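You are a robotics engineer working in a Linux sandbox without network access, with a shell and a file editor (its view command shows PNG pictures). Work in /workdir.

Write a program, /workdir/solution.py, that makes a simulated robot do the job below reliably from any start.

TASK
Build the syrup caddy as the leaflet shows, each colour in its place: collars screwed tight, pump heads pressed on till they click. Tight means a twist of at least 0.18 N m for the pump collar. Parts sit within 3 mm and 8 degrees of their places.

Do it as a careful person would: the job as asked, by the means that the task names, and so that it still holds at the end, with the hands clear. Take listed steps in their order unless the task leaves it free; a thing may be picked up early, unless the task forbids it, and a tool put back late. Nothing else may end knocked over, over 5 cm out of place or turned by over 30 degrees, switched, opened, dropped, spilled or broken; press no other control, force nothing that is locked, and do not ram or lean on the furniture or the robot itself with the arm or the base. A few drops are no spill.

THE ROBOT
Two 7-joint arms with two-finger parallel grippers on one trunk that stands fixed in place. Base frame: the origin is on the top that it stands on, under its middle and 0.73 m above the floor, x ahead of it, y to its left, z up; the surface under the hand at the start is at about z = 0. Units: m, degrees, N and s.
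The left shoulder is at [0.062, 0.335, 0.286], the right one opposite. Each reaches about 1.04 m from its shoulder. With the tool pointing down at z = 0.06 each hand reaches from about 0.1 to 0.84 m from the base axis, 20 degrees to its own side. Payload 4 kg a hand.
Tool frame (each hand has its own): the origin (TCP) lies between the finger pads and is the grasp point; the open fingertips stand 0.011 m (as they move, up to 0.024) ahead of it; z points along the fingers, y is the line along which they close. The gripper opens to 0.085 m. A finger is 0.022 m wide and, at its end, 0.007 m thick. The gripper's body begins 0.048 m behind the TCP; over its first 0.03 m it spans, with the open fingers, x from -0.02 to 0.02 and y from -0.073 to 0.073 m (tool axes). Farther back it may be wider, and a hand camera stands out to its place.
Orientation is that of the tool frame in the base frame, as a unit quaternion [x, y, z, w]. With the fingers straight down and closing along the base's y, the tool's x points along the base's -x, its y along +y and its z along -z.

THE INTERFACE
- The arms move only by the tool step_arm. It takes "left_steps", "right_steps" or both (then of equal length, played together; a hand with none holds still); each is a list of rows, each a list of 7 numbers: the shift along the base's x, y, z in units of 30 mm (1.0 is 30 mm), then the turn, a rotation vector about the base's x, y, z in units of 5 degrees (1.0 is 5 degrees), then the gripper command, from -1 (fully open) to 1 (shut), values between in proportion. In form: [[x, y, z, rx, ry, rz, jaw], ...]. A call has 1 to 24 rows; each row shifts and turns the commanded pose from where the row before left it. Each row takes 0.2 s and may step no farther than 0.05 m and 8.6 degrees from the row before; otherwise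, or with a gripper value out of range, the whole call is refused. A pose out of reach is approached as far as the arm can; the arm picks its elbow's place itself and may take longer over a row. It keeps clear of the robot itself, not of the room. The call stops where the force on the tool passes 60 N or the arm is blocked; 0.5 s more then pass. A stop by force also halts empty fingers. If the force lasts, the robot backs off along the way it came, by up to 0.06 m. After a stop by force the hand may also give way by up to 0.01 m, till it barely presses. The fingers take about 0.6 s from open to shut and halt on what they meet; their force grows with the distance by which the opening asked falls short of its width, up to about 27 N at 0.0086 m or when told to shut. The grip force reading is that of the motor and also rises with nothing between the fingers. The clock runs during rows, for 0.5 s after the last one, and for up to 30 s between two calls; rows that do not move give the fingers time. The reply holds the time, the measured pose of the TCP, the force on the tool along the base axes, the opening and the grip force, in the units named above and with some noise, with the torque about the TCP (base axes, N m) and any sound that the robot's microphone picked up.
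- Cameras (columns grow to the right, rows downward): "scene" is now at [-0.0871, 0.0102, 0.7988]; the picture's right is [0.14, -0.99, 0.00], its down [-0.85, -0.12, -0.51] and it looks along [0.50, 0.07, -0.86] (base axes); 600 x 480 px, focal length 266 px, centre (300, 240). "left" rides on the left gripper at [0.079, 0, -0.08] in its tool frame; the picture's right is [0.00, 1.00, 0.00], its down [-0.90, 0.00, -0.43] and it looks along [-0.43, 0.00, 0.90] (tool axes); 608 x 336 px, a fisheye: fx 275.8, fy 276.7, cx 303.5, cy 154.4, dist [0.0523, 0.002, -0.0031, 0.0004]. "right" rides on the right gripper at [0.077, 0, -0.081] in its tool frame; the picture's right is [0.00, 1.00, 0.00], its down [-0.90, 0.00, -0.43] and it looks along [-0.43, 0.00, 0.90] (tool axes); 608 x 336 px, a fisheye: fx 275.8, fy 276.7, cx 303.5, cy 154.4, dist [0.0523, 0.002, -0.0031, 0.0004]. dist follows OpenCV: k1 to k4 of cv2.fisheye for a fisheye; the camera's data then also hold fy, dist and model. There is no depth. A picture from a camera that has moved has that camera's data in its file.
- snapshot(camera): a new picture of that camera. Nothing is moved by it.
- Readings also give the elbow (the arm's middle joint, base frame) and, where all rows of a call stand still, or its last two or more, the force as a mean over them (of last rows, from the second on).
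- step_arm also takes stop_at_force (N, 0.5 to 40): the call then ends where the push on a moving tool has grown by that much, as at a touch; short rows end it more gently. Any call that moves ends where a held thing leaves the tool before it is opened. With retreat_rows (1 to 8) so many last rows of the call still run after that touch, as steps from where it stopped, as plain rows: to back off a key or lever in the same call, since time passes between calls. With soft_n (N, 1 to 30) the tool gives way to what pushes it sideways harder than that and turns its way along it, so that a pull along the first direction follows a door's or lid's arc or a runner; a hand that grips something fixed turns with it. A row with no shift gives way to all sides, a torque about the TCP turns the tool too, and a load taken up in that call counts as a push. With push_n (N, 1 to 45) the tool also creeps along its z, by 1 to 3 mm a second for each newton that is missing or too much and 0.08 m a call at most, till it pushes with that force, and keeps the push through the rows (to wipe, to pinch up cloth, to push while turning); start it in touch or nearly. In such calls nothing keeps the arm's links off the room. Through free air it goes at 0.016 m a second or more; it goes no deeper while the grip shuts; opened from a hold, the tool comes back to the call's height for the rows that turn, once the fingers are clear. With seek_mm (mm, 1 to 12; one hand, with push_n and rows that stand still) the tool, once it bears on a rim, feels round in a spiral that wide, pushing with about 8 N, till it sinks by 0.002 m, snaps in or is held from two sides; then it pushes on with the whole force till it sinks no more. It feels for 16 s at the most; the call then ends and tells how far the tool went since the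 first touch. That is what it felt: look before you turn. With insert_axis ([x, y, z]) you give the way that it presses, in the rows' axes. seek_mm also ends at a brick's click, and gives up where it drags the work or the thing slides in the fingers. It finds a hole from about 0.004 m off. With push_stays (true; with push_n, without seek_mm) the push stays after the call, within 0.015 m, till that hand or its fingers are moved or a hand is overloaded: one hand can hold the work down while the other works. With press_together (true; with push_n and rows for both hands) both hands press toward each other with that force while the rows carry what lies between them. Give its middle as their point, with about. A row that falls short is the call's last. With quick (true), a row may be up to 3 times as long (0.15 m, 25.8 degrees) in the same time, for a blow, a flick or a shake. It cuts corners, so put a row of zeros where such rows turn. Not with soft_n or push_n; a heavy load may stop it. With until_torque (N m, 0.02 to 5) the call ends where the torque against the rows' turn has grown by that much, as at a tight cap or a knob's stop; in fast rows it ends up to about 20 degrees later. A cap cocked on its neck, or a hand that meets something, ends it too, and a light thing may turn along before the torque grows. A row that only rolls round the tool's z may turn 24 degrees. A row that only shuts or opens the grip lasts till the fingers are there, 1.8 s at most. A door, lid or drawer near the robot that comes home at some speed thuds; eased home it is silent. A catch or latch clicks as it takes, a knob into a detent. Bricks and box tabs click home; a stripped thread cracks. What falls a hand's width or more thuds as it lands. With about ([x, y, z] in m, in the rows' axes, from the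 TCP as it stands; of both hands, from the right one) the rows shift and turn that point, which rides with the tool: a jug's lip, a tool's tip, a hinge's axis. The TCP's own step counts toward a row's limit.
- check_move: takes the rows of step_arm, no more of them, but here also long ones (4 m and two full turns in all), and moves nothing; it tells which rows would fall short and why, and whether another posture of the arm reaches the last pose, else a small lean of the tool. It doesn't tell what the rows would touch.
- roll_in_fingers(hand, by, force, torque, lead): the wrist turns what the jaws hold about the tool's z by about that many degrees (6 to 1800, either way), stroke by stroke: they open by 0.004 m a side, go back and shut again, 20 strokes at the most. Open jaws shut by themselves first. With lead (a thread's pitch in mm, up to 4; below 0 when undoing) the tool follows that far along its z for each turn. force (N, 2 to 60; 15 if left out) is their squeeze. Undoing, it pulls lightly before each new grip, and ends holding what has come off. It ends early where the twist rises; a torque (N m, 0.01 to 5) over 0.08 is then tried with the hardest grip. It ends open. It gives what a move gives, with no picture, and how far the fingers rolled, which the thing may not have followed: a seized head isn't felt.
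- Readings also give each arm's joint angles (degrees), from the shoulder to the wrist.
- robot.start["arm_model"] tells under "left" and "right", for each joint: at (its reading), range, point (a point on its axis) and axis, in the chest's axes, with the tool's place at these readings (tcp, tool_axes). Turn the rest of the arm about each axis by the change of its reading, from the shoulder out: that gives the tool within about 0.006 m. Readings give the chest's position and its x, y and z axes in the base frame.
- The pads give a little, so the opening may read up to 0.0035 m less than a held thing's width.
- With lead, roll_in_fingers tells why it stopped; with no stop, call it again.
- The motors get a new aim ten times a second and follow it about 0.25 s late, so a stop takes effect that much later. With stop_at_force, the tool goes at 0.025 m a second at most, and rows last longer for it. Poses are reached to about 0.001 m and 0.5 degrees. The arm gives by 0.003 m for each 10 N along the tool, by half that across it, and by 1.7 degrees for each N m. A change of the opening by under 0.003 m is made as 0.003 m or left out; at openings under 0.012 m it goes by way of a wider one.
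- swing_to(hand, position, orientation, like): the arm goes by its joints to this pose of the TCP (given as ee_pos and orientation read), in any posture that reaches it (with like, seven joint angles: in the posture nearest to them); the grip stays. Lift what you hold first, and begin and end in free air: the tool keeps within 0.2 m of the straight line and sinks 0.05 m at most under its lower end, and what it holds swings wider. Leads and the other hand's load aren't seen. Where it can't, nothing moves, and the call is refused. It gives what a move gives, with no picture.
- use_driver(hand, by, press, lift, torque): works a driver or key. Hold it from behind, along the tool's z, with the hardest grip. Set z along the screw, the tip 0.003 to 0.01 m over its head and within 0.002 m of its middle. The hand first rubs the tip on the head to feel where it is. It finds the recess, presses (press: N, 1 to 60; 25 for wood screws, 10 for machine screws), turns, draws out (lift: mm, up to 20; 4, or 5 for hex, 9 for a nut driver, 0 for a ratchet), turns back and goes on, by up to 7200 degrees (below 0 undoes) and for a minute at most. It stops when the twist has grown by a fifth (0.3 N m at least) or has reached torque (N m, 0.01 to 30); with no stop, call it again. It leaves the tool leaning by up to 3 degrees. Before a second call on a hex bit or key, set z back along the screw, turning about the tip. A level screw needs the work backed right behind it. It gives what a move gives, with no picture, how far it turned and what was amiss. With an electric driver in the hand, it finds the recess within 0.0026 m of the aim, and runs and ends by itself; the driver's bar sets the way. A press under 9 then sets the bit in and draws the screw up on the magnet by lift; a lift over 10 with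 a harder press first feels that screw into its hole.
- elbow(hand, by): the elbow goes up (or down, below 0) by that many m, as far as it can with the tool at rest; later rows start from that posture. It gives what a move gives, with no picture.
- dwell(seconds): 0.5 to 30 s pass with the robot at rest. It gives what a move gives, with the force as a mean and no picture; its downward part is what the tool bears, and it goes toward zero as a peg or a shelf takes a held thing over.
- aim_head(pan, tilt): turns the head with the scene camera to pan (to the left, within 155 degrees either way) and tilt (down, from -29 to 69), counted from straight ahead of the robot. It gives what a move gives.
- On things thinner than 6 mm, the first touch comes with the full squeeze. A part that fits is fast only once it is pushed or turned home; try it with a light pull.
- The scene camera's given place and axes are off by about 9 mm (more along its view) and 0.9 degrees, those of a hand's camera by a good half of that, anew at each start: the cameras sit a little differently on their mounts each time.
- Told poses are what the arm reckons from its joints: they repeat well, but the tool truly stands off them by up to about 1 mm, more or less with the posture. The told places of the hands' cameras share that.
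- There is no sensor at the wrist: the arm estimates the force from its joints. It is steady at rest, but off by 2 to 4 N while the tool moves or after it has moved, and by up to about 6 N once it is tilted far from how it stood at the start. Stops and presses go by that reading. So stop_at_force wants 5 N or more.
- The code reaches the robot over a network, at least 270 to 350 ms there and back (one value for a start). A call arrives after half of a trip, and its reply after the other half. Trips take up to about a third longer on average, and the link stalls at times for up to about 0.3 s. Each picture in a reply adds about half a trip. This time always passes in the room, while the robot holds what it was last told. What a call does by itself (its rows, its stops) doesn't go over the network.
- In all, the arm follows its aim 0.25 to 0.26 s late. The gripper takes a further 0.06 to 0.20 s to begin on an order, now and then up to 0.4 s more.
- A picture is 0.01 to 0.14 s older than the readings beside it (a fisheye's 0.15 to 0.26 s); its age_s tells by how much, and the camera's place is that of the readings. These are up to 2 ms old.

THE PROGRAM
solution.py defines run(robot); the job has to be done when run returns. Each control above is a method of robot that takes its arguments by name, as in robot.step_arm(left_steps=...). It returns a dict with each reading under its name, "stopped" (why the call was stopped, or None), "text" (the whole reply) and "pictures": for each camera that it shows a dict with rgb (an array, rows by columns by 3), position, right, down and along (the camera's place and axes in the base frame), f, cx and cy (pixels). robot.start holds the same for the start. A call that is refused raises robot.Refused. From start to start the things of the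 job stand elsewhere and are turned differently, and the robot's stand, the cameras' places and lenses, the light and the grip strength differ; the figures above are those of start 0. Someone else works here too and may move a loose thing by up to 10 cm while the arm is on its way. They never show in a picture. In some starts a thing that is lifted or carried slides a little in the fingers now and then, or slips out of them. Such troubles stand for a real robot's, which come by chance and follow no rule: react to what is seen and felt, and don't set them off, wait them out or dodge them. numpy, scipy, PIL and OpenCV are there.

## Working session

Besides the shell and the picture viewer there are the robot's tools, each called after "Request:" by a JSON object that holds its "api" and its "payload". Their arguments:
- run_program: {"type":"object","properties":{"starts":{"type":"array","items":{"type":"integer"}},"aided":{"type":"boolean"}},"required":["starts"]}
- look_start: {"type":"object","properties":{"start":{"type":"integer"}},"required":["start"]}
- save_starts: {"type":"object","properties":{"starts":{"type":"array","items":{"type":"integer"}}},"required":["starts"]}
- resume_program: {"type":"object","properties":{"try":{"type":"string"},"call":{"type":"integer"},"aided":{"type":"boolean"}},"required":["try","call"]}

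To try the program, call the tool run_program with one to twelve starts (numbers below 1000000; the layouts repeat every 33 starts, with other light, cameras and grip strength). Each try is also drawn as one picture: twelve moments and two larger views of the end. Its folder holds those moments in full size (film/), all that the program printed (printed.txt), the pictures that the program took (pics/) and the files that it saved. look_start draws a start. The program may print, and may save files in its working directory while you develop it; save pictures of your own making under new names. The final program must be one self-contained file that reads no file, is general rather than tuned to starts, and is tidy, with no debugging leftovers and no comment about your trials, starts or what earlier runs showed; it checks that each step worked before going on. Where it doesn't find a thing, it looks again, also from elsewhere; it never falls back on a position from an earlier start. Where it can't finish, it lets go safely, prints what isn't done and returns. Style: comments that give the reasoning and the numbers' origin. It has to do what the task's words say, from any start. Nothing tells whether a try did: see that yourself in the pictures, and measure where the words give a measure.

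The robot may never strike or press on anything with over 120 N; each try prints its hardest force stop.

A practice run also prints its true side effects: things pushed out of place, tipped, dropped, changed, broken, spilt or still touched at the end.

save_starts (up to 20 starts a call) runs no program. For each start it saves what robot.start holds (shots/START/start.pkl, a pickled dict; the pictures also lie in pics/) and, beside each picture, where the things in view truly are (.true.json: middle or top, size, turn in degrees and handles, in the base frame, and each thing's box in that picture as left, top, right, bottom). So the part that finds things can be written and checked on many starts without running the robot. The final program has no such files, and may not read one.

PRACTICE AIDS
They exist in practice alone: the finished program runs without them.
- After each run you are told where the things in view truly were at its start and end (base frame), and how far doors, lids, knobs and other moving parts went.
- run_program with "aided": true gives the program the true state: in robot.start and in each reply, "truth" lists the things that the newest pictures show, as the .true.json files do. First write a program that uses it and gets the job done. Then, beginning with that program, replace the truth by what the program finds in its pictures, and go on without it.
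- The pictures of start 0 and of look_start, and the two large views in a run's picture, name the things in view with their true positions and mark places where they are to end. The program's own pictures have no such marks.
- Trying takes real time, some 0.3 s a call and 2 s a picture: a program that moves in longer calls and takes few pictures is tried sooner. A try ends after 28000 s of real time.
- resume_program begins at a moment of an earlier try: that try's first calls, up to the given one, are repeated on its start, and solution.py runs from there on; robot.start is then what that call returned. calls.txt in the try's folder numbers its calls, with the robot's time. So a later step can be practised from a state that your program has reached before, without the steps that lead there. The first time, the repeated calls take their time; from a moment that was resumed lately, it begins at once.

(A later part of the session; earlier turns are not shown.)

```bash
cd /workdir; sed -n 262,290p src/p7_job.py; cat src/p4_world.py
```

```text
        for _ in range(6):
            self.find_missing()
            arm, grasp, _, _ = self.planner.to_pick(part)
            planned = part.pose
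            arm.make_ready(grasp.width + GAP)
            # Someone may have moved things meanwhile: look before going down among them, and again from near by.
            self.fly_to(arm, planned @ grasp.pose @ shift(z=-BACK))
            self.look(arm)
            if not all(other.sure for other in self.parts):
                continue
            self.come_over(arm, planned @ grasp.pose @ shift(z=-BACK))
            view = self.look(arm)
            if not self.confirm(part, view):
                part.sure, part.since = False, view.number
                self.planner.failed.append(planned @ grasp.pose)
                continue
            part.sure, tool = True, part.pose @ grasp.pose
            if apart(part.pose, planned)[1] > 12 or not all(other.sure for other in self.parts) \
                    or self.planner.rate(arm, part, tool[None], np.array([grasp.width]), measured=True)[0] == np.inf:
                continue
            for holder in self.world.things:
                if holder.kind == HOLDERS.get(part.kind) and norm((holder.pose - part.pose)[:3, 3]) < 0.01:
                    holder.pose = upright(part.pose)
            self.planner.failed.append(tool)
            self.lose(part)
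            arm.go(tool @ shift(z=-BACK), within=1.5 * MM)
            self.take(arm, part, grasp, tool)
            self.planner.failed.pop()
            arm.go(arm.raised(arm.tool), within=10 * MM, step=0.02)


# ---------------------------------------------------------------------------------------- the room

CELL = 5 * MM
XS, YS = np.arange(0.03, 0.78, CELL), np.arange(-0.66, 0.66, CELL)     # the part of the top that is mapped
RIGHT_END = -0.72                                                      # furniture stands beyond the top's right end
LEAFLET = 420, 300                                                     # mm, an A3 sheet
FREE = (10, 10, 8, 20, 20, 20)                                         # slack of a thing that may lean
FLAT = (10, 10, 0.7, 0.5, 0.5, 15)                                     # slack of a thing that rests on the level

# How each kind can rest: what points up in its frame, and after how much yaw it looks the same again.
# A lying bottle rests on its foot and its shoulder, a pump on its tube's end and its flange, a head on
# its skirt, its cap and its spout.
RESTS = {
    'bottle': [((0, 0, 1), 90), ((1, 0, 0.035), 360)],
    'pump': [((1, 0, 0.11), 360)],
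    'collar': [((0, 0, 1), 1), ((0, 0, -1), 1), ((1, 0, 0), 180)],
    'head': [((0, 0, 1), 360), ((0, 0, -1), 360), ((-0.26, 0.94, 0.23), 360), ((-0.26, -0.94, 0.23), 360)],
    'plate': [((0, 1, 0), 180)],
}


def resting(up):
    """The least turn that brings a direction of a part's frame to the top."""
    axis = cross(np.array(up, float), UP)
    return turn(unit(axis) if norm(axis) > 1e-6 else 'x', angle_between(np.array(up, float), UP))


def settled(part, pose):
    """The nearest pose in which the part rests flat; it is put on the top, a board or the caddy if one is near."""
    ups = np.array([up for up, _ in RESTS[part.kind]] + [UP])
    ups = np.concatenate([ups @ turn('z', 360 * k / SYMMETRY[part.kind])[:3, :3] for k in range(SYMMETRY[part.kind])])
    up = ups[np.argmin(angle_between(ups, pose[2, :3]))]
    centre = carry(pose, part.middle)
    flat = shift(*centre) @ resting(pose[:3, :3] @ up) @ shift(*-centre) @ pose
    gaps = np.array([0, BOARD, 12.5 * MM]) - carry(flat, part.corners)[:, 2].min()
    gap = gaps[np.argmin(np.abs(gaps))]
    return moved(flat, gap * UP * (abs(gap) < 5 * MM))


def mosaic(views, points, value, screens=None):
    """The mean over the views of value(view, pixels) at some points; near views count more."""
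    total = count = np.zeros(points.shape[:-1])
    for view in views:
        pixels = view.project(points)
        weight = view.read(view.clear, pixels) * ramp(norm(points - view.eye), 0.62, 0.3)
        if screens is not None:
            weight *= ~screens.hide(points.reshape(-1, 3), view.eye).reshape(weight.shape)
        total, count = total + weight * value(view, pixels), count + weight
    return total / np.maximum(count, 0.3)


def matching(colour):
    return lambda view, pixels: view.read(view.mask(colour), pixels) / 255


class World:
    """What is known of the room and of the things in it."""

    def __init__(self):
        self.views = []
        self.things = []        # everything with a pose
        self.caddy = self.leaflet = None
        self.order = COLOURS    # from left to right, as the leaflet shows
        self.walls = (0.6, 0.44)    # x of the wall ahead and y of the wall to the left; cautious till they are measured
        self.shares = {}        # maps of colour that were worked out before
        self.floor = np.zeros((len(XS), len(YS)))       # heights of the top and the boards
        self.bumps = self.floor                         # the same with the cloth and a cell's margin

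    def screens(self, *without):
        return Screens([thing for thing in self.things if thing not in without])

    def read_leaflet(self, spots):
        """Finds the leaning sheet among the triangulated spots, balances the cameras on its paper and reads it."""
        spots = spots[spots[:, 2] > 0.03]
        terms = np.c_[spots[:, 1:], np.ones(len(spots))]
        tries = [np.linalg.lstsq(terms[three], spots[three, 0], rcond=None)[0]
                 for three in np.random.default_rng(0).integers(len(spots), size=(60, 3))]
        on = max((np.abs(terms @ plane - spots[:, 0]) < 4 * MM for plane in tries), key=np.sum)
        skew, lean, ahead = np.linalg.lstsq(terms[on], spots[on, 0], rcond=None)[0]
        y = np.median(spots[on, 1])
        foot = shift(ahead + skew * y, y) @ turn('z', -90 - np.degrees(np.arctan(skew)))
        sheet = turn('x', -np.degrees(np.arctan(lean)))

        def on_sheet(left, right, low, high):
            return carry(foot @ sheet, grid(np.arange(left, right, 2), [0], np.arange(low, high, 2))[:, 0] * MM)

        for camera in {id(view.camera): view.camera for view in self.views}.values():
            shots = [(view, view.project(on_sheet(-120, 120, 20, 200))) for view in self.views if view.camera is camera]
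            rgb = np.concatenate([view.read(view.rgb, pixels)[view.read(view.clear, pixels) > 0] for view, pixels in shots])
            camera.white = np.median(rgb[rgb.sum(1) > np.median(rgb.sum(1))], 0).astype(np.float32)
        # Low down the paper stands out against the wooden top: that tells where its sides are.
        paper = mosaic(self.views, on_sheet(-340, 340, 4, 40), matching('grey')).mean(1)
        foot = foot @ shift((-340 + LEAFLET[0] / 2 + 2 * np.argmax(np.convolve(paper, np.ones(LEAFLET[0] // 2), 'valid'))) * MM)
        # The last of its eight panels shows the caddy from above, with the slots toward the reader.
        panel = on_sheet(LEAFLET[0] / 4, LEAFLET[0] / 2, 20, LEAFLET[1] * 0.4)
        columns = {colour: (mosaic(self.views, panel, matching(colour)) ** 2).sum(1) for colour in COLOURS}
        if min(column.sum() for column in columns.values()) < 2:
            raise Trouble("the leaflet can't be read")
        self.order = sorted(COLOURS, key=lambda colour: np.argmax(ndimage.gaussian_filter1d(columns[colour], 3)))
        # The stand behind the sheet is taken to fill the space under it.
        back, top = np.sin(np.arctan(lean)) * LEAFLET[1], np.cos(np.arctan(lean)) * LEAFLET[1]
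        self.leaflet = Thing('leaflet', pose=foot @ sheet, shape=[Prism(0, LEAFLET[1], LEAFLET[0], 8, y=4)])
        steps = [Prism(0, top * k / 5, LEAFLET[0], back / 5, y=back * (k + 0.5) / 5) for k in range(1, 6)]
        self.things += [self.leaflet, Thing('easel', pose=foot, shape=steps)]

    def map_room(self):
        """The grey walls begin where the wooden top ends; boards and cloth are told by their colours."""
        screens = Screens([self.leaflet])
        grey = mosaic(self.views, grid(XS, YS, [0.0])[:, :, 0], matching('grey'), screens)

        def wall(places, profile, beyond):
            rise = ndimage.gaussian_filter1d(profile, 1.5, order=1)
            return places[np.argmax(rise * (places > beyond))]

        beside = np.abs(np.abs(YS - self.leaflet.pose[1, 3]) - 0.32) < 0.08
        self.walls = (wall(XS, grey[:, beside].mean(1), self.leaflet.pose[0, 3] + 0.1),
                      wall(YS, grey[(XS > 0.2) & (XS < 0.65)].mean(0), self.leaflet.pose[1, 3] + 0.3))
        boards, cloth = (mosaic(self.views, grid(XS, YS, [BOARD])[:, :, 0], matching(colour), screens) > 0.5 for colour in ('board', 'cloth'))
        patches, count = ndimage.label(ndimage.binary_opening(boards, np.ones((3, 3))))
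        for patch in range(1, count + 1):
            cells = np.argwhere(patches == patch)[:, ::-1].astype(np.int32)
            if len(cells) > 700:    # a third of a board
                cv2.fillConvexPoly(self.floor, np.rint(cv2.boxPoints(cv2.minAreaRect(cells))).astype(np.int32), BOARD)
        # The crumpled cloth rises from its rim to about 30 mm.
        cloth = ndimage.binary_fill_holes(ndimage.binary_closing(ndimage.binary_opening(cloth, np.ones((2, 2))), iterations=2))
        self.bumps = ndimage.grey_dilation(np.maximum(self.floor, (ndimage.distance_transform_edt(cloth) * CELL).clip(0, 0.03)), 3)

    def floor_at(self, points, heights=None):
        i, j = (np.rint((points[..., k] - axis[0]) / CELL).astype(int).clip(0, len(axis) - 1) for k, axis in enumerate((XS, YS)))
        return (self.floor if heights is None else heights)[i, j]

    def skyline(self, held=None):
        """The height at which things are carried: 25 mm over the tallest loose thing."""
        return 0.025 + max([0.147] + [carry(thing.pose, thing.corners)[:, 2].max() for thing in self.things
                                      if thing.colour and thing is not held and thing.pose[2, 3] < 0.16])

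    def clearance(self, balls, things):
        """For each row of balls, their least distance from the top, the walls and the things (50 mm at most)."""
        centres, radii = balls[..., :3], balls[..., 3]
        gaps = centres[..., 2] - self.floor_at(centres, self.bumps) + 2 * MM      # heights are known best
        for axis, wall in enumerate(self.walls):
            gaps = np.minimum(gaps, wall - 6 * MM - centres[..., axis])     # a wall is found to about a map cell
        gaps = np.minimum(gaps, centres[..., 1] - RIGHT_END)
        low, high = centres.min((0, 1)), centres.max((0, 1))
        for thing in things:
            if norm(thing.centre - thing.centre.clip(low, high)) < thing.reach + 0.1:
                near = norm(centres - thing.centre) < thing.reach + radii + 0.05
                gaps[near] = np.minimum(gaps[near], thing.distance(centres[near]))
        return (gaps - radii).min(-1).clip(None, 0.05)

    def best_views(self, thing, centre, views, count):
        """The views that show most of the thing there, the near ones first."""
        screens = self.screens(thing)
        probes = centre + 0.4 * thing.reach * np.r_[np.eye(3)[:2], -np.eye(3)[:2], [UP * 0.5, UP * 0.1]]
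        worth = [np.mean(view.read(view.clear, view.project(probes)) * ~screens.hide(probes, view.eye)) / norm(centre - view.eye)
                 for view in views]
        return [views[k] for k in np.argsort(worth)[::-1][:count] if worth[k] > 0.3 * max(worth)]

    def find_caddy(self, caddy, views):
        """Edges at the plate's and at the sockets' height line up over the views: slide their pattern over them."""
        def edges(view, pixels):
            logs = cv2.GaussianBlur(np.log(view.rgb[..., 2] + np.float32(20)), (0, 0), 1.2)
            return view.read(np.hypot(*np.gradient(logs)).clip(0, 0.08), pixels)

        sheets = []
        for prisms in (caddy.shape[:1], caddy.shape[1:4]):
            points = grid(XS, YS, [prisms[0].corners[-1, 2]])[:, :, 0]
            sheet = mosaic(views, points, edges, Screens([self.leaflet])) * mosaic(views, points, matching('grey')).clip(0.1, 0.5)
            sheets.append((prisms, sheet - ndimage.uniform_filter(sheet, 7)))
        guesses = []
        for yaw in range(-180, 180, 3):
            score = 0
            for prisms, sheet in sheets:
                pattern = np.zeros((65, 65), np.uint8)
                for prism in prisms:
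                    corners = carry(turn('z', yaw), prism.corners[:len(prism.corners) // 2])[:, 1::-1] / CELL + 32
                    cv2.polylines(pattern, [np.rint(corners * 16).astype(np.int32)], True, 255, 1, cv2.LINE_AA, 4)
                score = score + cv2.filter2D(sheet.astype(np.float32), -1, pattern / np.float32(255))
            i, j = np.unravel_index(score.argmax(), score.shape)
            guesses.append((score[i, j], shift(XS[i], YS[j]) @ turn('z', yaw)))
        return self.best_fit(caddy, [max(guesses, key=lambda guess: guess[0])[1]], views, FLAT)

    def best_fit(self, thing, guesses, views, slack):
        """Fits each guess; returns the best pose and the share of its outline that was found."""
        if not guesses:
            return None, 0.0
        screens = self.screens(thing)
        views = self.best_views(thing, carry(guesses[0], thing.middle), views, 7)
        if len(guesses) > 3:
            rough = [fit(thing, pose, views[:5], screens, slack, (8, 5, 3)) for pose in guesses]
            guesses = [pose for pose, _ in sorted(rough, key=lambda found: -found[1])[:3]]
        return max((fit(thing, pose, views, screens, slack) for pose in guesses), key=lambda found: found[1])

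    def spots(self, colour, views, heights, size, count):
        """Places where the views agree on a patch of this colour and size that no known thing explains."""
        key = (colour, heights, *views)
        if key not in self.shares:
            self.shares[key] = np.mean([mosaic(views, grid(XS, YS, [z])[:, :, 0], matching(colour)) for z in heights], 0)
        share = self.shares[key]
        score = ndimage.gaussian_filter(share, size / CELL / 4) - ndimage.gaussian_filter(share, size / CELL)
        peaks = np.argwhere((score == ndimage.maximum_filter(score, 7)) & (score > 0.03))
        peaks = peaks[np.argsort(-score[tuple(peaks.T)])]
        places = np.c_[XS[peaks[:, 0]], YS[peaks[:, 1]], np.full(len(peaks), np.mean(heights))]
        free = (places[:, 0] < self.walls[0]) & (places[:, 1] < self.walls[1]) & (places[:, 1] > RIGHT_END + 0.12)
        for thing in self.things:
            if thing.kind not in ('caddy', 'stand'):
                free &= thing.distance(places) > (10 * MM if thing.colour in (colour, '') else 0)
        return places[free][:count]

    def guesses(self, part, spot, views, ways, lifts):
        """The poses near the spot that the part's colour fills best without spilling over.

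        `ways` are as in RESTS; `lifts` are the heights to try over the floor, in tenths of the part's reach.
        """
        cell = part.reach / 10
        corner = np.r_[spot[:2] - 18 * cell, 0]
        block = mosaic(self.best_views(part, spot, views, 7), corner + cell * grid(*[np.arange(37)] * 3), matching(part.colour)) ** 2
        probes = grid(*[np.arange(-12, 13) * cell] * 3).reshape(-1, 3) + part.middle
        depth = np.min([prism.distance(probes) for prism in part.shape], 0)
        inside, shell = (some[::len(some) // 60 + 1] for some in (probes[depth < 0.2 * cell], probes[np.abs(depth - 3 * cell) < cell / 2]))
        nudges = grid(np.arange(-6, 7), np.arange(-6, 7), lifts).reshape(-1, 1, 1, 3)
        found = []
        for up, period in ways:
            rest = resting(up) @ shift(*-part.middle)
            height = self.floor_at(spot) - carry(rest, part.corners)[:, 2].min()
            poses = np.array([shift(*spot[:2], height) @ turn('z', yaw) @ rest for yaw in range(0, period, 12)])
            filled = []
            for points in (inside, shell):
                index = (np.rint((carry(poses, points) - corner) / cell).astype(int) + nudges).clip(0, 36)
                filled.append(np.mean(block[index[..., 0], index[..., 1], index[..., 2]], -1))
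            score = filled[0] - 0.5 * filled[1]
            best = score.max(0)
            peaks = np.flatnonzero(best == ndimage.maximum_filter1d(best, 5, mode='wrap'))
            for yaw in peaks[np.argsort(-best[peaks])][:3]:
                found.append((best[yaw], moved(poses[yaw], nudges[score[:, yaw].argmax(), 0, 0] * cell)))
        found.sort(key=lambda guess: -guess[0])
        return [pose for score, pose in found[:7 if len(lifts) == 1 else 14] if score > max(0.03, 0.45 * found[0][0])]

    def fit_at(self, part, spot, views):
        """The part's pose near a spot, and the share of its outline that was found."""
        guesses = self.guesses(part, spot, views, RESTS[part.kind] + [(UP, 180)] * (part.kind == 'plate'), [0])
        pose, share = self.best_fit(part, guesses, views, FLAT)
        if pose is None or part.kind == 'plate' and share > 0.3:
            return pose, share
        starts = [pose] + guesses[:1]
        # On a board's edge a part leans away from the board.
        centre, ring = carry(pose, part.middle), Prism(0, 0, 2).corners / MM
        uphill = self.floor_at(centre + 0.8 * part.reach * ring) @ ring
        if norm(uphill) > BOARD:
            lean = turn(unit(cross(uphill, UP)), np.degrees(BOARD / part.reach))
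            starts.append(shift(*centre[:2], part.middle[2] + BOARD / 2) @ lean @ turn('z', yaw_of(pose)) @ shift(*-part.middle))
        return self.steadiest(part, self.best_fit(part, starts, views, FREE), views, (pose, share))

    def fit_anyhow(self, part, spot, views):
        """As fit_at, for a part that may have come to rest on other things, any way up."""
        ways = [(turn('z', round_about)[:3, :3] @ turn('y', tilt)[:3, 2], 360) for tilt in range(0, 181, 30)
                for round_about in range(0, 360 // SYMMETRY[part.kind] if tilt % 180 else 1, 45)]
        pose, share = self.best_fit(part, self.guesses(part, spot, views, ways, [0, 2, 4, 7, 10]), views, FREE)
        return pose, share - 0.1        # so much freedom finds some fit nearly anywhere

    def refit(self, part, views):
        """Fits the part again from where it is thought to be."""
        return self.steadiest(part, self.best_fit(part, [part.pose], views, FREE), views)

    def steadiest(self, part, leaning, views, flat=(None, 0.0)):
        """Chooses between a free fit and resting flat; each is a pose with its share.

        A free fit gains up to 0.1 even on a part that rests flat. So a smaller gain counts only for a clear
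        lean at a place where something can prop the part up: a board's edge, the cloth or another thing.
        """
        pose, share = leaning
        level = settled(part, pose)
        flat = max(flat, self.best_fit(part, [level], views, FLAT), key=lambda found: found[1])
        corners = carry(pose, part.corners)
        propped = np.ptp(np.r_[self.floor_at(corners), self.floor_at(corners, self.bumps)]) > 0 \
            or any(thing.distance(corners).min() < 6 * MM for thing in self.things if thing is not part)
        clear = propped and apart(level, pose)[1] > 4 and not in_holder(part, pose)
        return leaning if share > flat[1] + (0.04 if clear else 0.15) else flat

    def find_part(self, part, views, anyhow=False):
        """Tries the likeliest spots of the part's colour; with `anyhow`, odd poses too if the usual ones fail."""
        heights, size = {'bottle': ((0.03, 0.05), 0.07), 'plate': ((0.012, 0.035), 0.04)}.get(part.kind, ((0.016,), 0.035))
        best = self.find_in_tube(part, views) if part.kind == 'pump' else (None, 0.0)
        doubt = 0.18 * (part.kind == 'pump')    # any two pale edges look a little like a lying pump
        spots = self.spots(part.colour, views, heights, size, 4)
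        tries = [(self.fit_at, spot, 0.5) for spot in spots] + [(self.fit_anyhow, spot, 0.4) for spot in spots[:2] if anyhow]
        for method, spot, enough in tries:
            if best[1] < enough:
                pose, share = method(part, spot, views)
                best = max(best, (pose, share - doubt), key=lambda found: found[1])
        return best

    def empty_holders(self, part):
        """The poses in which the part could stand in a tube, stand or slot that no other part is in."""
        feet = [thing.pose for thing in self.things if thing.kind == HOLDERS.get(part.kind)]
        if part.kind == 'plate':
            feet += [self.caddy.pose @ seat_of('plate', place) for place in range(3)]
        others = [thing for thing in self.things if thing.kind == part.kind and thing is not part]
        return [foot for foot in feet if all(apart(foot, other.pose)[0] > 0.02 for other in others)]

    def fit_standing(self, part, foot, views):
        """Fits a part that stands in a holder or at its place. A plate can lean by 16 degrees in its stand."""
        views, screens = self.best_views(part, carry(foot, part.middle), views, 5), self.screens(part)
        upright, *leaning = (fit(part, foot @ turn('x', lean), views, screens, (2, 2, 0.5, 1, 1, 4), (5, 3, 2, 2))
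                             for lean in ((0, -16, 16) if part.kind == 'plate' else (0,)))
        return max([upright] + [(pose, share - 0.08) for pose, share in leaning], key=lambda found: found[1])

    def find_in_tube(self, pump, views):
        """A pump stands in a grey tube, unless it has fallen."""
        both = Thing('pump', 'grey', shape=SHAPES['tube'] + pump.shape[3:])
        spots = self.spots('grey', views, (0.03, 0.06, 0.09, 0.12), 0.03, 3)
        return max((self.best_fit(both, [shift(*spot[:2], self.floor_at(spot))], views, FLAT) for spot in spots),
                   key=lambda found: found[1], default=(None, 0.0))
```

```bash
cd /workdir; cat src/p6_plan.py src/p1_things.py
```

```text
# ---------------------------------------------------------------------------------- choosing grasps

BACK = 0.05     # the hand comes in and leaves along its fingers over this distance
GAP = 0.014     # it opens this much wider than the part

STEEPEST = {'bottle': 32, 'pump': 90, 'collar': 47, 'head': 20, 'plate': 90}  # most lean of the hand that builds it in

# Where the pads can hold each kind: height on its axis (mm), width there (mm), turns about the axis, leans away
# from the axis, how far the fingertips reach past that place (mm), and a cost for being less firm. Where a
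# frame follows, its z stands in for the axis: a head that is hemmed in can be had by its spout or by its ends.
SQUARE, ROUND, ANY_LEAN = range(0, 360, 90), range(0, 360, 15), range(0, 181, 15)
GRIPS = {
    'bottle': [(74, 54, SQUARE, (0, 10, 20, 30, 45), 23, 0.0), (74, 54, SQUARE, (0, 10, 20, 30, 45), 10, 1.0),
               (56, 54, SQUARE, (40, 50, 60, 75, 90), 14, 0.2), (28, 50, SQUARE, (75, 90, 105, 120, 135, 180), 14, 0.4),
               (97, 27.5, ROUND, (0, 10, 20, 30), 5, 1.5)],
    'pump': [(114, 12, ROUND, (0, 15, 30), 10, 0.0), (116, 12, ROUND, (45, 60, 75), 5, 0.2), (82, 20, ROUND, (90, 110, 130), 6, 0.4)],
    'collar': [(12, 36, ROUND, (0, 15, 30), 8, 0.0), (11, 36, ROUND, (0, 20, 35, 45, 60, 90, 120, 140, 160, 180), 2, 0.6)],
    'head': [(17, 28, ROUND, (0, 15, 30), 11, 0.0), (17, 28, ROUND, (0, 20, 35, 50, 70, 90, 110, 130), 4, 0.8),
             (6, 21.5, ROUND, (180, 160), 4, 0.3), (0, 21.5, ROUND, (90, 105, 120, 140), 6, 0.5),
             (0, 5.5, (0, 180), ANY_LEAN, 2, 2.0, shift(0.028, 0, 0.017) @ turn('x', 90)),
             (17, 7, (0, 180), ANY_LEAN, 3, 3.0, shift(0.028)),
             (0, 23, (0, 180), ANY_LEAN, 4, 2.0, shift(z=0.0115) @ turn('x', 90))],
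    'plate': [(26, 46, (90, 270), (0, 20, 25, 30, 35, 42, 50, 60), 8, 0.0), (28, 4, (0, 180), (0, 30), 10, 0.5),
              (8, 46, (90, 270), (90,), 1.5, 1.0), (18, 46, (90, 270), (90,), 1.5, 1.0)],
}


@dataclass(eq=False)
class Grasp:
    pose: np.ndarray    # of the tool, in the part's frame
    width: float
    cost: float = 0.0
    style: tuple = ()   # grasps of one style are alike but for the part's symmetry


@functools.cache
def grasps_of(kind):
    """All grasps in which nothing but the pads touches the part."""
    part, grasps = Thing(kind, pose=shift()), []
    for row, (height, width, turns, leans, bite, cost, *frame) in enumerate(GRIPS[kind]):
        shut, opened = hand_balls(width * MM), hand_balls(width * MM + GAP)
        fingertip = shut[:PAD_BALLS, 2].max() + 3 * MM
        for yaw, lean in itertools.product(turns, sorted({way * lean % 360 for lean in leans for way in (1, -1)})):
            pose = (frame[0] if frame else shift()) @ tool_pose(0, 0, height * MM, yaw, lean) @ shift(z=bite * MM - fingertip)
            gaps = [part.distance(carry(pose, balls[:, :3])) - balls[:, 3] for balls in (shut, opened)]
            if gaps[0][:PAD_BALLS].min() > -MM and gaps[0][PAD_BALLS:].min() > 0 and gaps[1].min() > 3 * MM:
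                # A spout that points aside hides behind a finger, and from 45 degrees on the finger brushes it.
                aside = np.sin(np.radians(yaw)) ** 2 * (kind == 'head')
                grasps.append(Grasp(pose, width * MM, cost + 0.6 * aside + 1.5 * (aside > 0.4 and height > 13), (row, lean, yaw % (360 // SYMMETRY[kind]))))
    return grasps


def spins(pose, count):
    return np.array([pose @ turn('z', 360 * k / count) for k in range(count)])


def ball_gap(a, b):
    return (norm(a[:, None, :3] - b[None, :, :3]) - a[:, None, 3] - b[None, :, 3]).min()


class Planner:
    """Rates the ways to take a part and to get rid of it again. Costs are about 1 for each thing that is awkward."""

    def __init__(self, world, arms):
        self.world, self.arms = world, arms
        self.failed = []    # tool poses at which something went wrong
        self.bold = False   # whether to plan without a reserve, as nothing was found with it

    def rate(self, arm, part, tools, widths, measured=False):
        """The cost of coming to each tool pose with the part between the fingers; infinite where it can't be done.

        Plans keep 3 mm and 6 degrees in reserve, most of which may be used up once the part has been measured.
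        """
        least, least_room = (0.5 * MM, 2) if measured or self.bold or arm.held is part else (3 * MM, 6)
        joints, room = arm.chain.solve(tools)
        tilt = 180 - tilt_of(tools)
        costs = np.full(len(tools), np.inf)
        obstacles = [thing for thing in self.world.things if thing is not part] + arm.other.parked
        for width in set(widths):
            rows = np.flatnonzero((widths == width) & (room > least_room) & (tilt < 80))
            gaps = np.full(len(tools), 0.05)
            shut, opened = hand_balls(width), hand_balls(width + GAP)
            below = (part.corners[:, 2].max() if part.kind in ('bottle', 'pump') else 0.03)
            stops = [(0, 0, shut), (0, 0, opened), (0.4, 0, opened), (1, 0, opened), (1, 0.4, opened), (1, 1, opened),
                     (0, 0.15, shut), (0, 0.4, shut), (0, 1, shut)]
            for back, up, balls in stops:
                if not len(rows):
                    break
                poses = tools[rows] @ shift(z=-back * BACK)
                lift = (self.world.skyline(part) + (0.02 if back else below - 0.01) - poses[:, 2, 3]).clip(0)
                poses = moved(poses, np.outer(up * lift, UP))
                there, spare = arm.chain.solve(poses)
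                room[rows] = np.where(np.abs(there - joints[rows]).max(1) < 1.4, np.minimum(room[rows], spare), -90)
                everything = np.concatenate([carry_balls(poses, balls), arm.chain.balls(there)[1]], 1)
                gaps[rows] = np.minimum(gaps[rows], self.world.clearance(everything, obstacles))
                rows = rows[(gaps[rows] > least) & (room[rows] > least_room)]
            costs[rows] = ((tilt / 35) ** 2 + 1.5 * ramp(gaps, 9 * MM, 3 * MM) ** 2 + 0.3 * ramp(gaps, 0.03, 0.0)
                           + ramp(room, 25, 5) ** 2 + 0.1 * np.abs(joints - arm.joints).max(1))[rows]
        for pose in self.failed:
            costs += 1.5 * (norm(tools[:, :3, 3] - pose[:3, 3]) < 0.02) * (np.abs(tools - pose).max((1, 2)) < 0.4)
        return costs

    def picks(self, arm, part, pose):
        """For each style, the best grasp of the part at that pose, with its cost."""
        grasps, best = grasps_of(part.kind), {}
        costs = self.rate(arm, part, pose @ np.array([grasp.pose for grasp in grasps]), np.array([grasp.width for grasp in grasps]))
        for cost, grasp in sorted(zip(costs, grasps), key=lambda rated: rated[0]):
            if np.isfinite(cost):
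                best.setdefault(grasp.style, (cost + grasp.cost, grasp))
        return list(best.values())

    def places(self, arm, part, grasps, poses):
        """For each grasp, the cost of the best of these poses for the part, and that pose."""
        tools = poses[None] @ np.array([grasp.pose for grasp in grasps]).reshape(-1, 1, 4, 4)
        widths = np.repeat([grasp.width for grasp in grasps], len(poses))
        costs = self.rate(arm, part, tools.reshape(-1, 4, 4), widths).reshape(len(grasps), len(poses))
        return [(row.min(), poses[row.argmin()]) for row in costs]

    def direct(self, arm, part, grasps):
        """For each grasp, the cost of building the part in with it and the pose that the part then takes."""
        goals = spins(self.world.caddy.pose @ part.seat, SYMMETRY[part.kind])
        steepest = STEEPEST[part.kind] + 5 * (arm.held is part)
        return [(cost if 180 - tilt_of(grasp.pose) <= steepest else np.inf, pose)
                for grasp, (cost, pose) in zip(grasps, self.places(arm, part, grasps, goals))]

    def onward(self, part, pose):
        """The least cost of taking the part from a pose straight to its place."""
        costs = [np.inf]
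        for arm in self.arms:
            picks = self.picks(arm, part, pose)
            if picks:
                ends = self.direct(arm, part, [grasp for _, grasp in picks])
                costs += [first + second for (first, _), (second, _) in zip(picks, ends)]
        return min(costs)

    def stages(self, part):
        """Where the part can wait upright for a new grasp: in an empty holder, or on a free spot in the middle."""
        if part.kind in HOLDERS:
            return [spins(foot, SYMMETRY[part.kind]) for foot in self.world.empty_holders(part)]
        return [spins(shift(*spot), 12) for spot in self.free_spots(part)]

    def free_spots(self, part):
        """A few level spots on the top that are far from everything else."""
        spots = grid(np.arange(0.15, 0.5, 0.02), np.arange(-0.3, 0.31, 0.02), [0.0]).reshape(-1, 3)
        floor = self.world.floor_at(spots[:, None] + Prism(0, 0, 100).corners)
        space = np.min([thing.distance(spots + 0.02 * UP) for thing in self.world.things if thing is not part], 0)
        worth = np.where((np.ptp(floor, axis=1) == 0) & (space > 0.05), space.clip(None, 0.08) * 3 - norm(spots - (0.25, 0, 0)), -9)
        chosen = []
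        while len(chosen) < 4 and worth.max() > -9:
            best = worth.argmax()
            chosen.append(spots[best] + floor[best, 0] * UP)
            worth[norm(spots - spots[best]) < 0.07] = -9
        return chosen

    def to_be_rid(self, arm):
        """A tool pose for leaving the held part on a free spot in any way: the one from which it falls least."""
        part, load = arm.held, arm.load()
        turned = np.array([tool_pose(0, 0, 0, yaw, pitch) for yaw in range(0, 360, 30) for pitch in range(-60, 61, 15)])
        balls, corners = carry_balls(turned, load), carry(turned @ inverse(arm.grasp), part.corners)
        heights = 4 * MM - (balls[..., 2] - balls[..., 3]).min(1)
        falls = heights + corners[..., 2].mean(1)
        tools = np.concatenate([moved(turned, spot + np.outer(heights, UP)) for spot in self.free_spots(part)] or [turned])
        costs = self.rate(arm, part, tools, np.full(len(tools), arm.width)) + np.resize(falls, len(tools)) / (5 * MM)
        if costs.min() == np.inf:
            raise Trouble(f'there is no place to leave the {part}')
        return tools[costs.argmin()]

    def staged(self, arm, part, grasps, known):
        """For each grasp, the cost of getting the part to its place by way of a stage, and its pose on that stage."""
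        best = [(np.inf, None)] * len(grasps)
        for number, poses in enumerate(self.stages(part)):
            ends = self.places(arm, part, grasps, poses)
            if min(cost for cost, _ in ends) < np.inf:
                if number not in known:
                    known[number] = self.onward(part, poses[0])
                best = [min(old, (cost + known[number] + 1.5 + 0.2 * number, pose), key=lambda end: end[0]) for old, (cost, pose) in zip(best, ends)]
        return best

    def cleared(self, arm, part, grasps):
        """For each grasp, the cost of laying the part down in the open, where more grasps reach it, and its pose there."""
        poses = []
        for spot, (up, _) in itertools.product(self.free_spots(part)[:2], RESTS[part.kind]):
            rest = resting(up) @ shift(*-part.middle)
            rest = moved(rest, -carry(rest, part.corners)[:, 2].min() * UP)
            poses += [shift(*spot) @ turn('z', yaw) @ rest for yaw in range(0, 360, 30) if norm((spot - part.centre)[:2]) > 0.03]
        return [(cost + 15, pose) for cost, pose in self.places(arm, part, grasps, np.array(poses))] if poses else []

    def handed(self, arm, part, grasps):
        """For each grasp, the cost of passing the part to the other hand, and the grasp that it can take it with."""
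        takes = [grasp for grasp in grasps_of(part.kind) if 180 - tilt_of(grasp.pose) <= STEEPEST[part.kind]]
        styles = {grasp.style: grasp for grasp in takes}
        ends = dict(zip(styles, (cost for cost, _ in self.direct(arm.other, part, list(styles.values())))))
        takes.sort(key=lambda take: take.cost + min(ends[take.style], 4))

        def sweep(grasp):
            """The fingers as they shut, and as they come in open."""
            shut, opened = (hand_balls(width)[:FINGER_BALLS] for width in (grasp.width, grasp.width + GAP))
            poses = np.array([grasp.pose @ shift(z=-back) for back in (0, 0.01, 0.025)])
            return carry_balls(grasp.pose[None], shut)[0], carry_balls(poses, opened).reshape(-1, 4)

        found = []
        for give in grasps:
            holding, leaving = sweep(give)
            best = (np.inf, None)
            for take in takes:
                cost = 4 + take.cost + min(ends[take.style], 4)
                if cost >= best[0]:
                    break
                if angle_between(give.pose[:3, 2], take.pose[:3, 2]) > 85:
                    taking, coming = sweep(take)
                    gap = min(ball_gap(holding, np.r_[taking, coming]), ball_gap(taking, leaving))
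                    if gap > MM:
                        best = min(best, (cost + ramp(gap, 4 * MM, MM), take), key=lambda end: end[0])
            found.append(best)
        return found

    def best(self, part, choices, afresh=False):
        """From (arm, cost so far, grasp) choices, the cheapest (arm, grasp, way on, its target); plain ways come first."""
        known, plans = {}, []
        ways = (('build', self.direct, 3.5), ('stage', functools.partial(self.staged, known=known), 10),
                ('pass', self.handed, 20), ('clear', self.cleared, 0))
        for way, ends_of, good_enough in ways[1:2] if afresh else ways:
            for arm in self.arms:
                own = sorted(((cost, grasp) for who, cost, grasp in choices if who is arm), key=lambda rated: rated[0])
                own = own if way == 'build' else own[:16]
                if own:
                    ends = ends_of(arm, part, [grasp for _, grasp in own])
                    plans += [(first + second, arm, grasp, way, target) for (first, grasp), (second, target) in zip(own, ends)]
            plan = min(plans, key=lambda plan: plan[0], default=(np.inf,))
            if plan[0] < good_enough:
                break
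        if not np.isfinite(plan[0]):
            raise NoWay(f'no way was found to get the {part} to its place')
        return plan[1:]

    def to_pick(self, part):
        return self.best(part, [(arm, *rated) for arm in self.arms for rated in self.picks(arm, part, part.pose)])

    def to_go_on(self, arm, afresh=False):
        """The way on with the held part and its target; `afresh` asks for a stage, to get a new grasp."""
        return self.best(arm.held, [(arm, 0.0, Grasp(arm.grasp, arm.width))], afresh)[2:]

    def meeting(self, giver, take):
        """A pose for the part in the air at which both arms are at ease and far from each other."""
        poses = np.tile(shift(0.36, 0, 0.36), (3000, 1, 1))
        poses[:, :3, :3] = Rotation.random(len(poses), random_state=0).as_matrix()
        ease, postures = 0, []
        for arm, grasp in ((giver, giver.grasp), (giver.other, take.pose)):
            (joints, room), (_, spare) = (arm.chain.solve(poses @ grasp @ shift(z=-back)) for back in (0, 1.5 * BACK))
            ease = ease + np.where(np.minimum(room, spare) > 8, np.minimum(room, spare).clip(None, 30) / 30 - arm.side * (poses @ grasp)[:, 1, 2], -99)
            postures.append(joints)
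        for k in np.argsort(-ease)[:20]:
            balls = [arm.chain.balls(joints[k:k + 1])[1] for arm, joints in zip((giver, giver.other), postures)]
            if ease[k] > -50 and ball_gap(balls[0][0], balls[1][0]) > 0.05 and self.world.clearance(np.concatenate(balls, 1), self.world.things)[0] > 0.03:
                return poses[k]
        raise Trouble('the hands have no place to meet')


# ------------------------------------------------------------------------------------------ things
# All sizes were measured in the hand cameras' pictures and with the fingers. A part's frame has its
# origin under the middle of its foot and z up, as it stands in the finished caddy.

COLOURS = ('lime', 'mango', 'ginger')
PITCH = 88                      # mm from socket to socket
SOCKET_Y, SLOT_Y = 16, -40      # mm from the caddy's middle; x runs to the right as seen from the slots
BOARD = 9 * MM                  # the boards' thickness

SHAPES = {
    'bottle': [Prism(0, 75.5, 50.5, 50.5, 7.5), Prism(75.5, 89, 50.5, 50.5, 7.5, top=(27, 27, 13.5)), Prism(89, 106, 27.5)],
    'pump': [Prism(0, 59, 6), Prism(59, 69, 6, top=(20, 20, 10)), Prism(69, 96, 20), Prism(96, 99, 28),
             Prism(99, 128, 12), Prism(128, 138, 8)],
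    'collar': [Prism(0, 21, 36)],
    'head': [Prism(0, 13, 21.5), Prism(13, 21, 28), Prism(21, 23, 28, top=(24.5, 24.5, 12.25)), Prism(14.5, 20, 30, 7, x=25)],
    'plate': [Prism(0, 36, 46, 4)],
    'caddy': [Prism(0, 12, 270, 110)]
             + [Prism(12, 45, 56.5, 56.5, 2, x=k * PITCH, y=SOCKET_Y) for k in (-1, 0, 1)]
             + [Prism(12, 22, 52.5, 10.5, 2, x=k * PITCH, y=SLOT_Y) for k in (-1, 0, 1)],
    'stem': [Prism(104, 128, 12), Prism(128, 138, 8)],      # what shows of a pump above its collar
    'tube': [Prism(0, 92, 25)],
    'stand': [Prism(0, 10, 54, 12)],
}

# Edges that show within a thing's outline, such as mouths and labels: flat prisms, each with the way that it faces.
RIMS = {
    'bottle': [(Prism(106, 106, 27.5), UP), (Prism(106, 106, 22), UP)]
              + [(Prism(42, 69.5, 37 * abs(y), 37 * abs(x), x=25 * x, y=25 * y), (x, y, 0)) for x, y in ((1, 0), (0, 1), (-1, 0), (0, -1))],
    'pump': [(Prism(99, 99, 28), UP)],
    'stem': [(Prism(138, 138, 8), UP)],
    'collar': [(Prism(21, 21, 36), UP), (Prism(21, 21, 14), UP), (Prism(0, 0, 36), -UP), (Prism(0, 0, 30), -UP)],
    'head': [(Prism(23, 23, 24.5), UP), (Prism(0, 0, 21.5), -UP), (Prism(0, 0, 9), -UP)],
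    'plate': [(Prism(36, 36, 46, 4), UP)],
    'caddy': [(Prism(12, 12, 270, 110), UP)]
             + [(Prism(45, 45, 54, 54, x=k * PITCH, y=SOCKET_Y), UP) for k in (-1, 0, 1)]
             + [(Prism(22, 22, 50, 8, x=k * PITCH, y=SLOT_Y), UP) for k in (-1, 0, 1)],
}

SYMMETRY = {'bottle': 4, 'pump': 24, 'collar': 24, 'head': 1, 'plate': 2}   # round parts are tried every 15 degrees
HOLDERS = {'pump': 'tube', 'plate': 'stand'}    # what these parts stand in at the start

# Each part's foot in the finished caddy, in mm over the top. A collar first rests 9 mm higher, on its thread.
SEATS = {'bottle': 13, 'pump': 23, 'collar': 106, 'head': 151, 'plate': 13}


def seat_of(kind, place):
    """A part's pose in the caddy's frame at the left (0), middle or right place. Spouts point over the slots."""
    spot = shift((place - 1) * PITCH * MM, (SLOT_Y if kind == 'plate' else SOCKET_Y) * MM, SEATS[kind] * MM)
    return spot @ turn('z', -90 if kind == 'head' else 0)


def in_holder(part, pose):
    """Pumps and plates stand only where a tube, stand or slot holds them up."""
    return part.kind in HOLDERS and tilt_of(pose) < 20


@dataclass(eq=False)
class Thing:
    kind: str
    colour: str = ''
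    pose: np.ndarray = None
    shape: list = field(default=None, repr=False)
    seat: np.ndarray = None     # its place, as a pose in the caddy's frame
    built: bool = False
    fast: bool = False          # screwed tight or snapped on
    sure: bool = False          # whether its pose can be relied on
    since: int = 0              # the number of the first picture that shows it where it is now
    found: int = -99            # how many pictures had been taken when it was last searched for and found

    def __post_init__(self):
        self.shape = self.shape or SHAPES[self.kind]
        self.corners = np.concatenate([prism.corners for prism in self.shape])
        self.middle = UP * (self.corners[:, 2].min() + self.corners[:, 2].max()) / 2
        self.reach = norm(self.corners - self.middle).max()

    def __str__(self):
        return f'{self.colour} {self.kind}'

    @property
    def centre(self):
        return carry(self.pose, self.middle)

    def placed(self, pose):
        """A stand-in for this thing at another pose."""
        return Thing(self.kind, self.colour, pose, self.shape)

    def distance(self, points):
        local = carry(inverse(self.pose), points)
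        return np.min([prism.distance(local) for prism in self.shape], 0)


PAD_BALLS, FINGER_BALLS = 30, 78    # so many of the hand's balls, counted from the first, are its pads and its fingers


def hand_balls(opening):
    """Balls (x, y, z, radius in the tool frame) that fill the hand.

    Each finger is a parallel linkage of 57.5 mm, so its pad moves ahead by 13 mm as it shuts.
    """
    face = opening / 2 / MM
    joint = -77.5 + np.sqrt(57.5 ** 2 - (face - 5.7) ** 2)
    knuckle = np.array([55.5 + 6.6 * face / 42.5, -64 - 24 * face / 42.5])

    def link(start, end, count, across, radius):
        return [(x, side * y, z, radius) for y, z in np.linspace(start, end, count) for x in across for side in (1, -1)]

    balls = link((face + 3.75, joint + 10), (face + 3.75, joint + 41.5), 5, (-8, 0, 8), 3.9)
    balls += link((face + 9, joint + 15), (face + 24, joint - 5), 3, (-7, 7), 7)
    balls += link((face + 25.5, joint - 14), knuckle, 3, (-8, 8), 7.5)
    balls += link((face + 7.5, joint), (18, -70), 4, (-13, 0, 13), 7)
    balls += link((10, -80), (46, -85), 3, (0,), 21)
    balls += [(0, 0, z, 40) for z in (-115, -145)]                                 # the gripper's housing
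    balls += [(81, 0, -95, 20), (55, 0, -112, 18)]                                 # camera and bracket
    balls += link((11, -100), (11, -112), 2, (-43,), 18)                           # a box opposite the camera
    balls += link((0, -154), (26, -154), 2, (52,), 28)                             # the wrist's camera housing
    return np.array(balls) * MM
```

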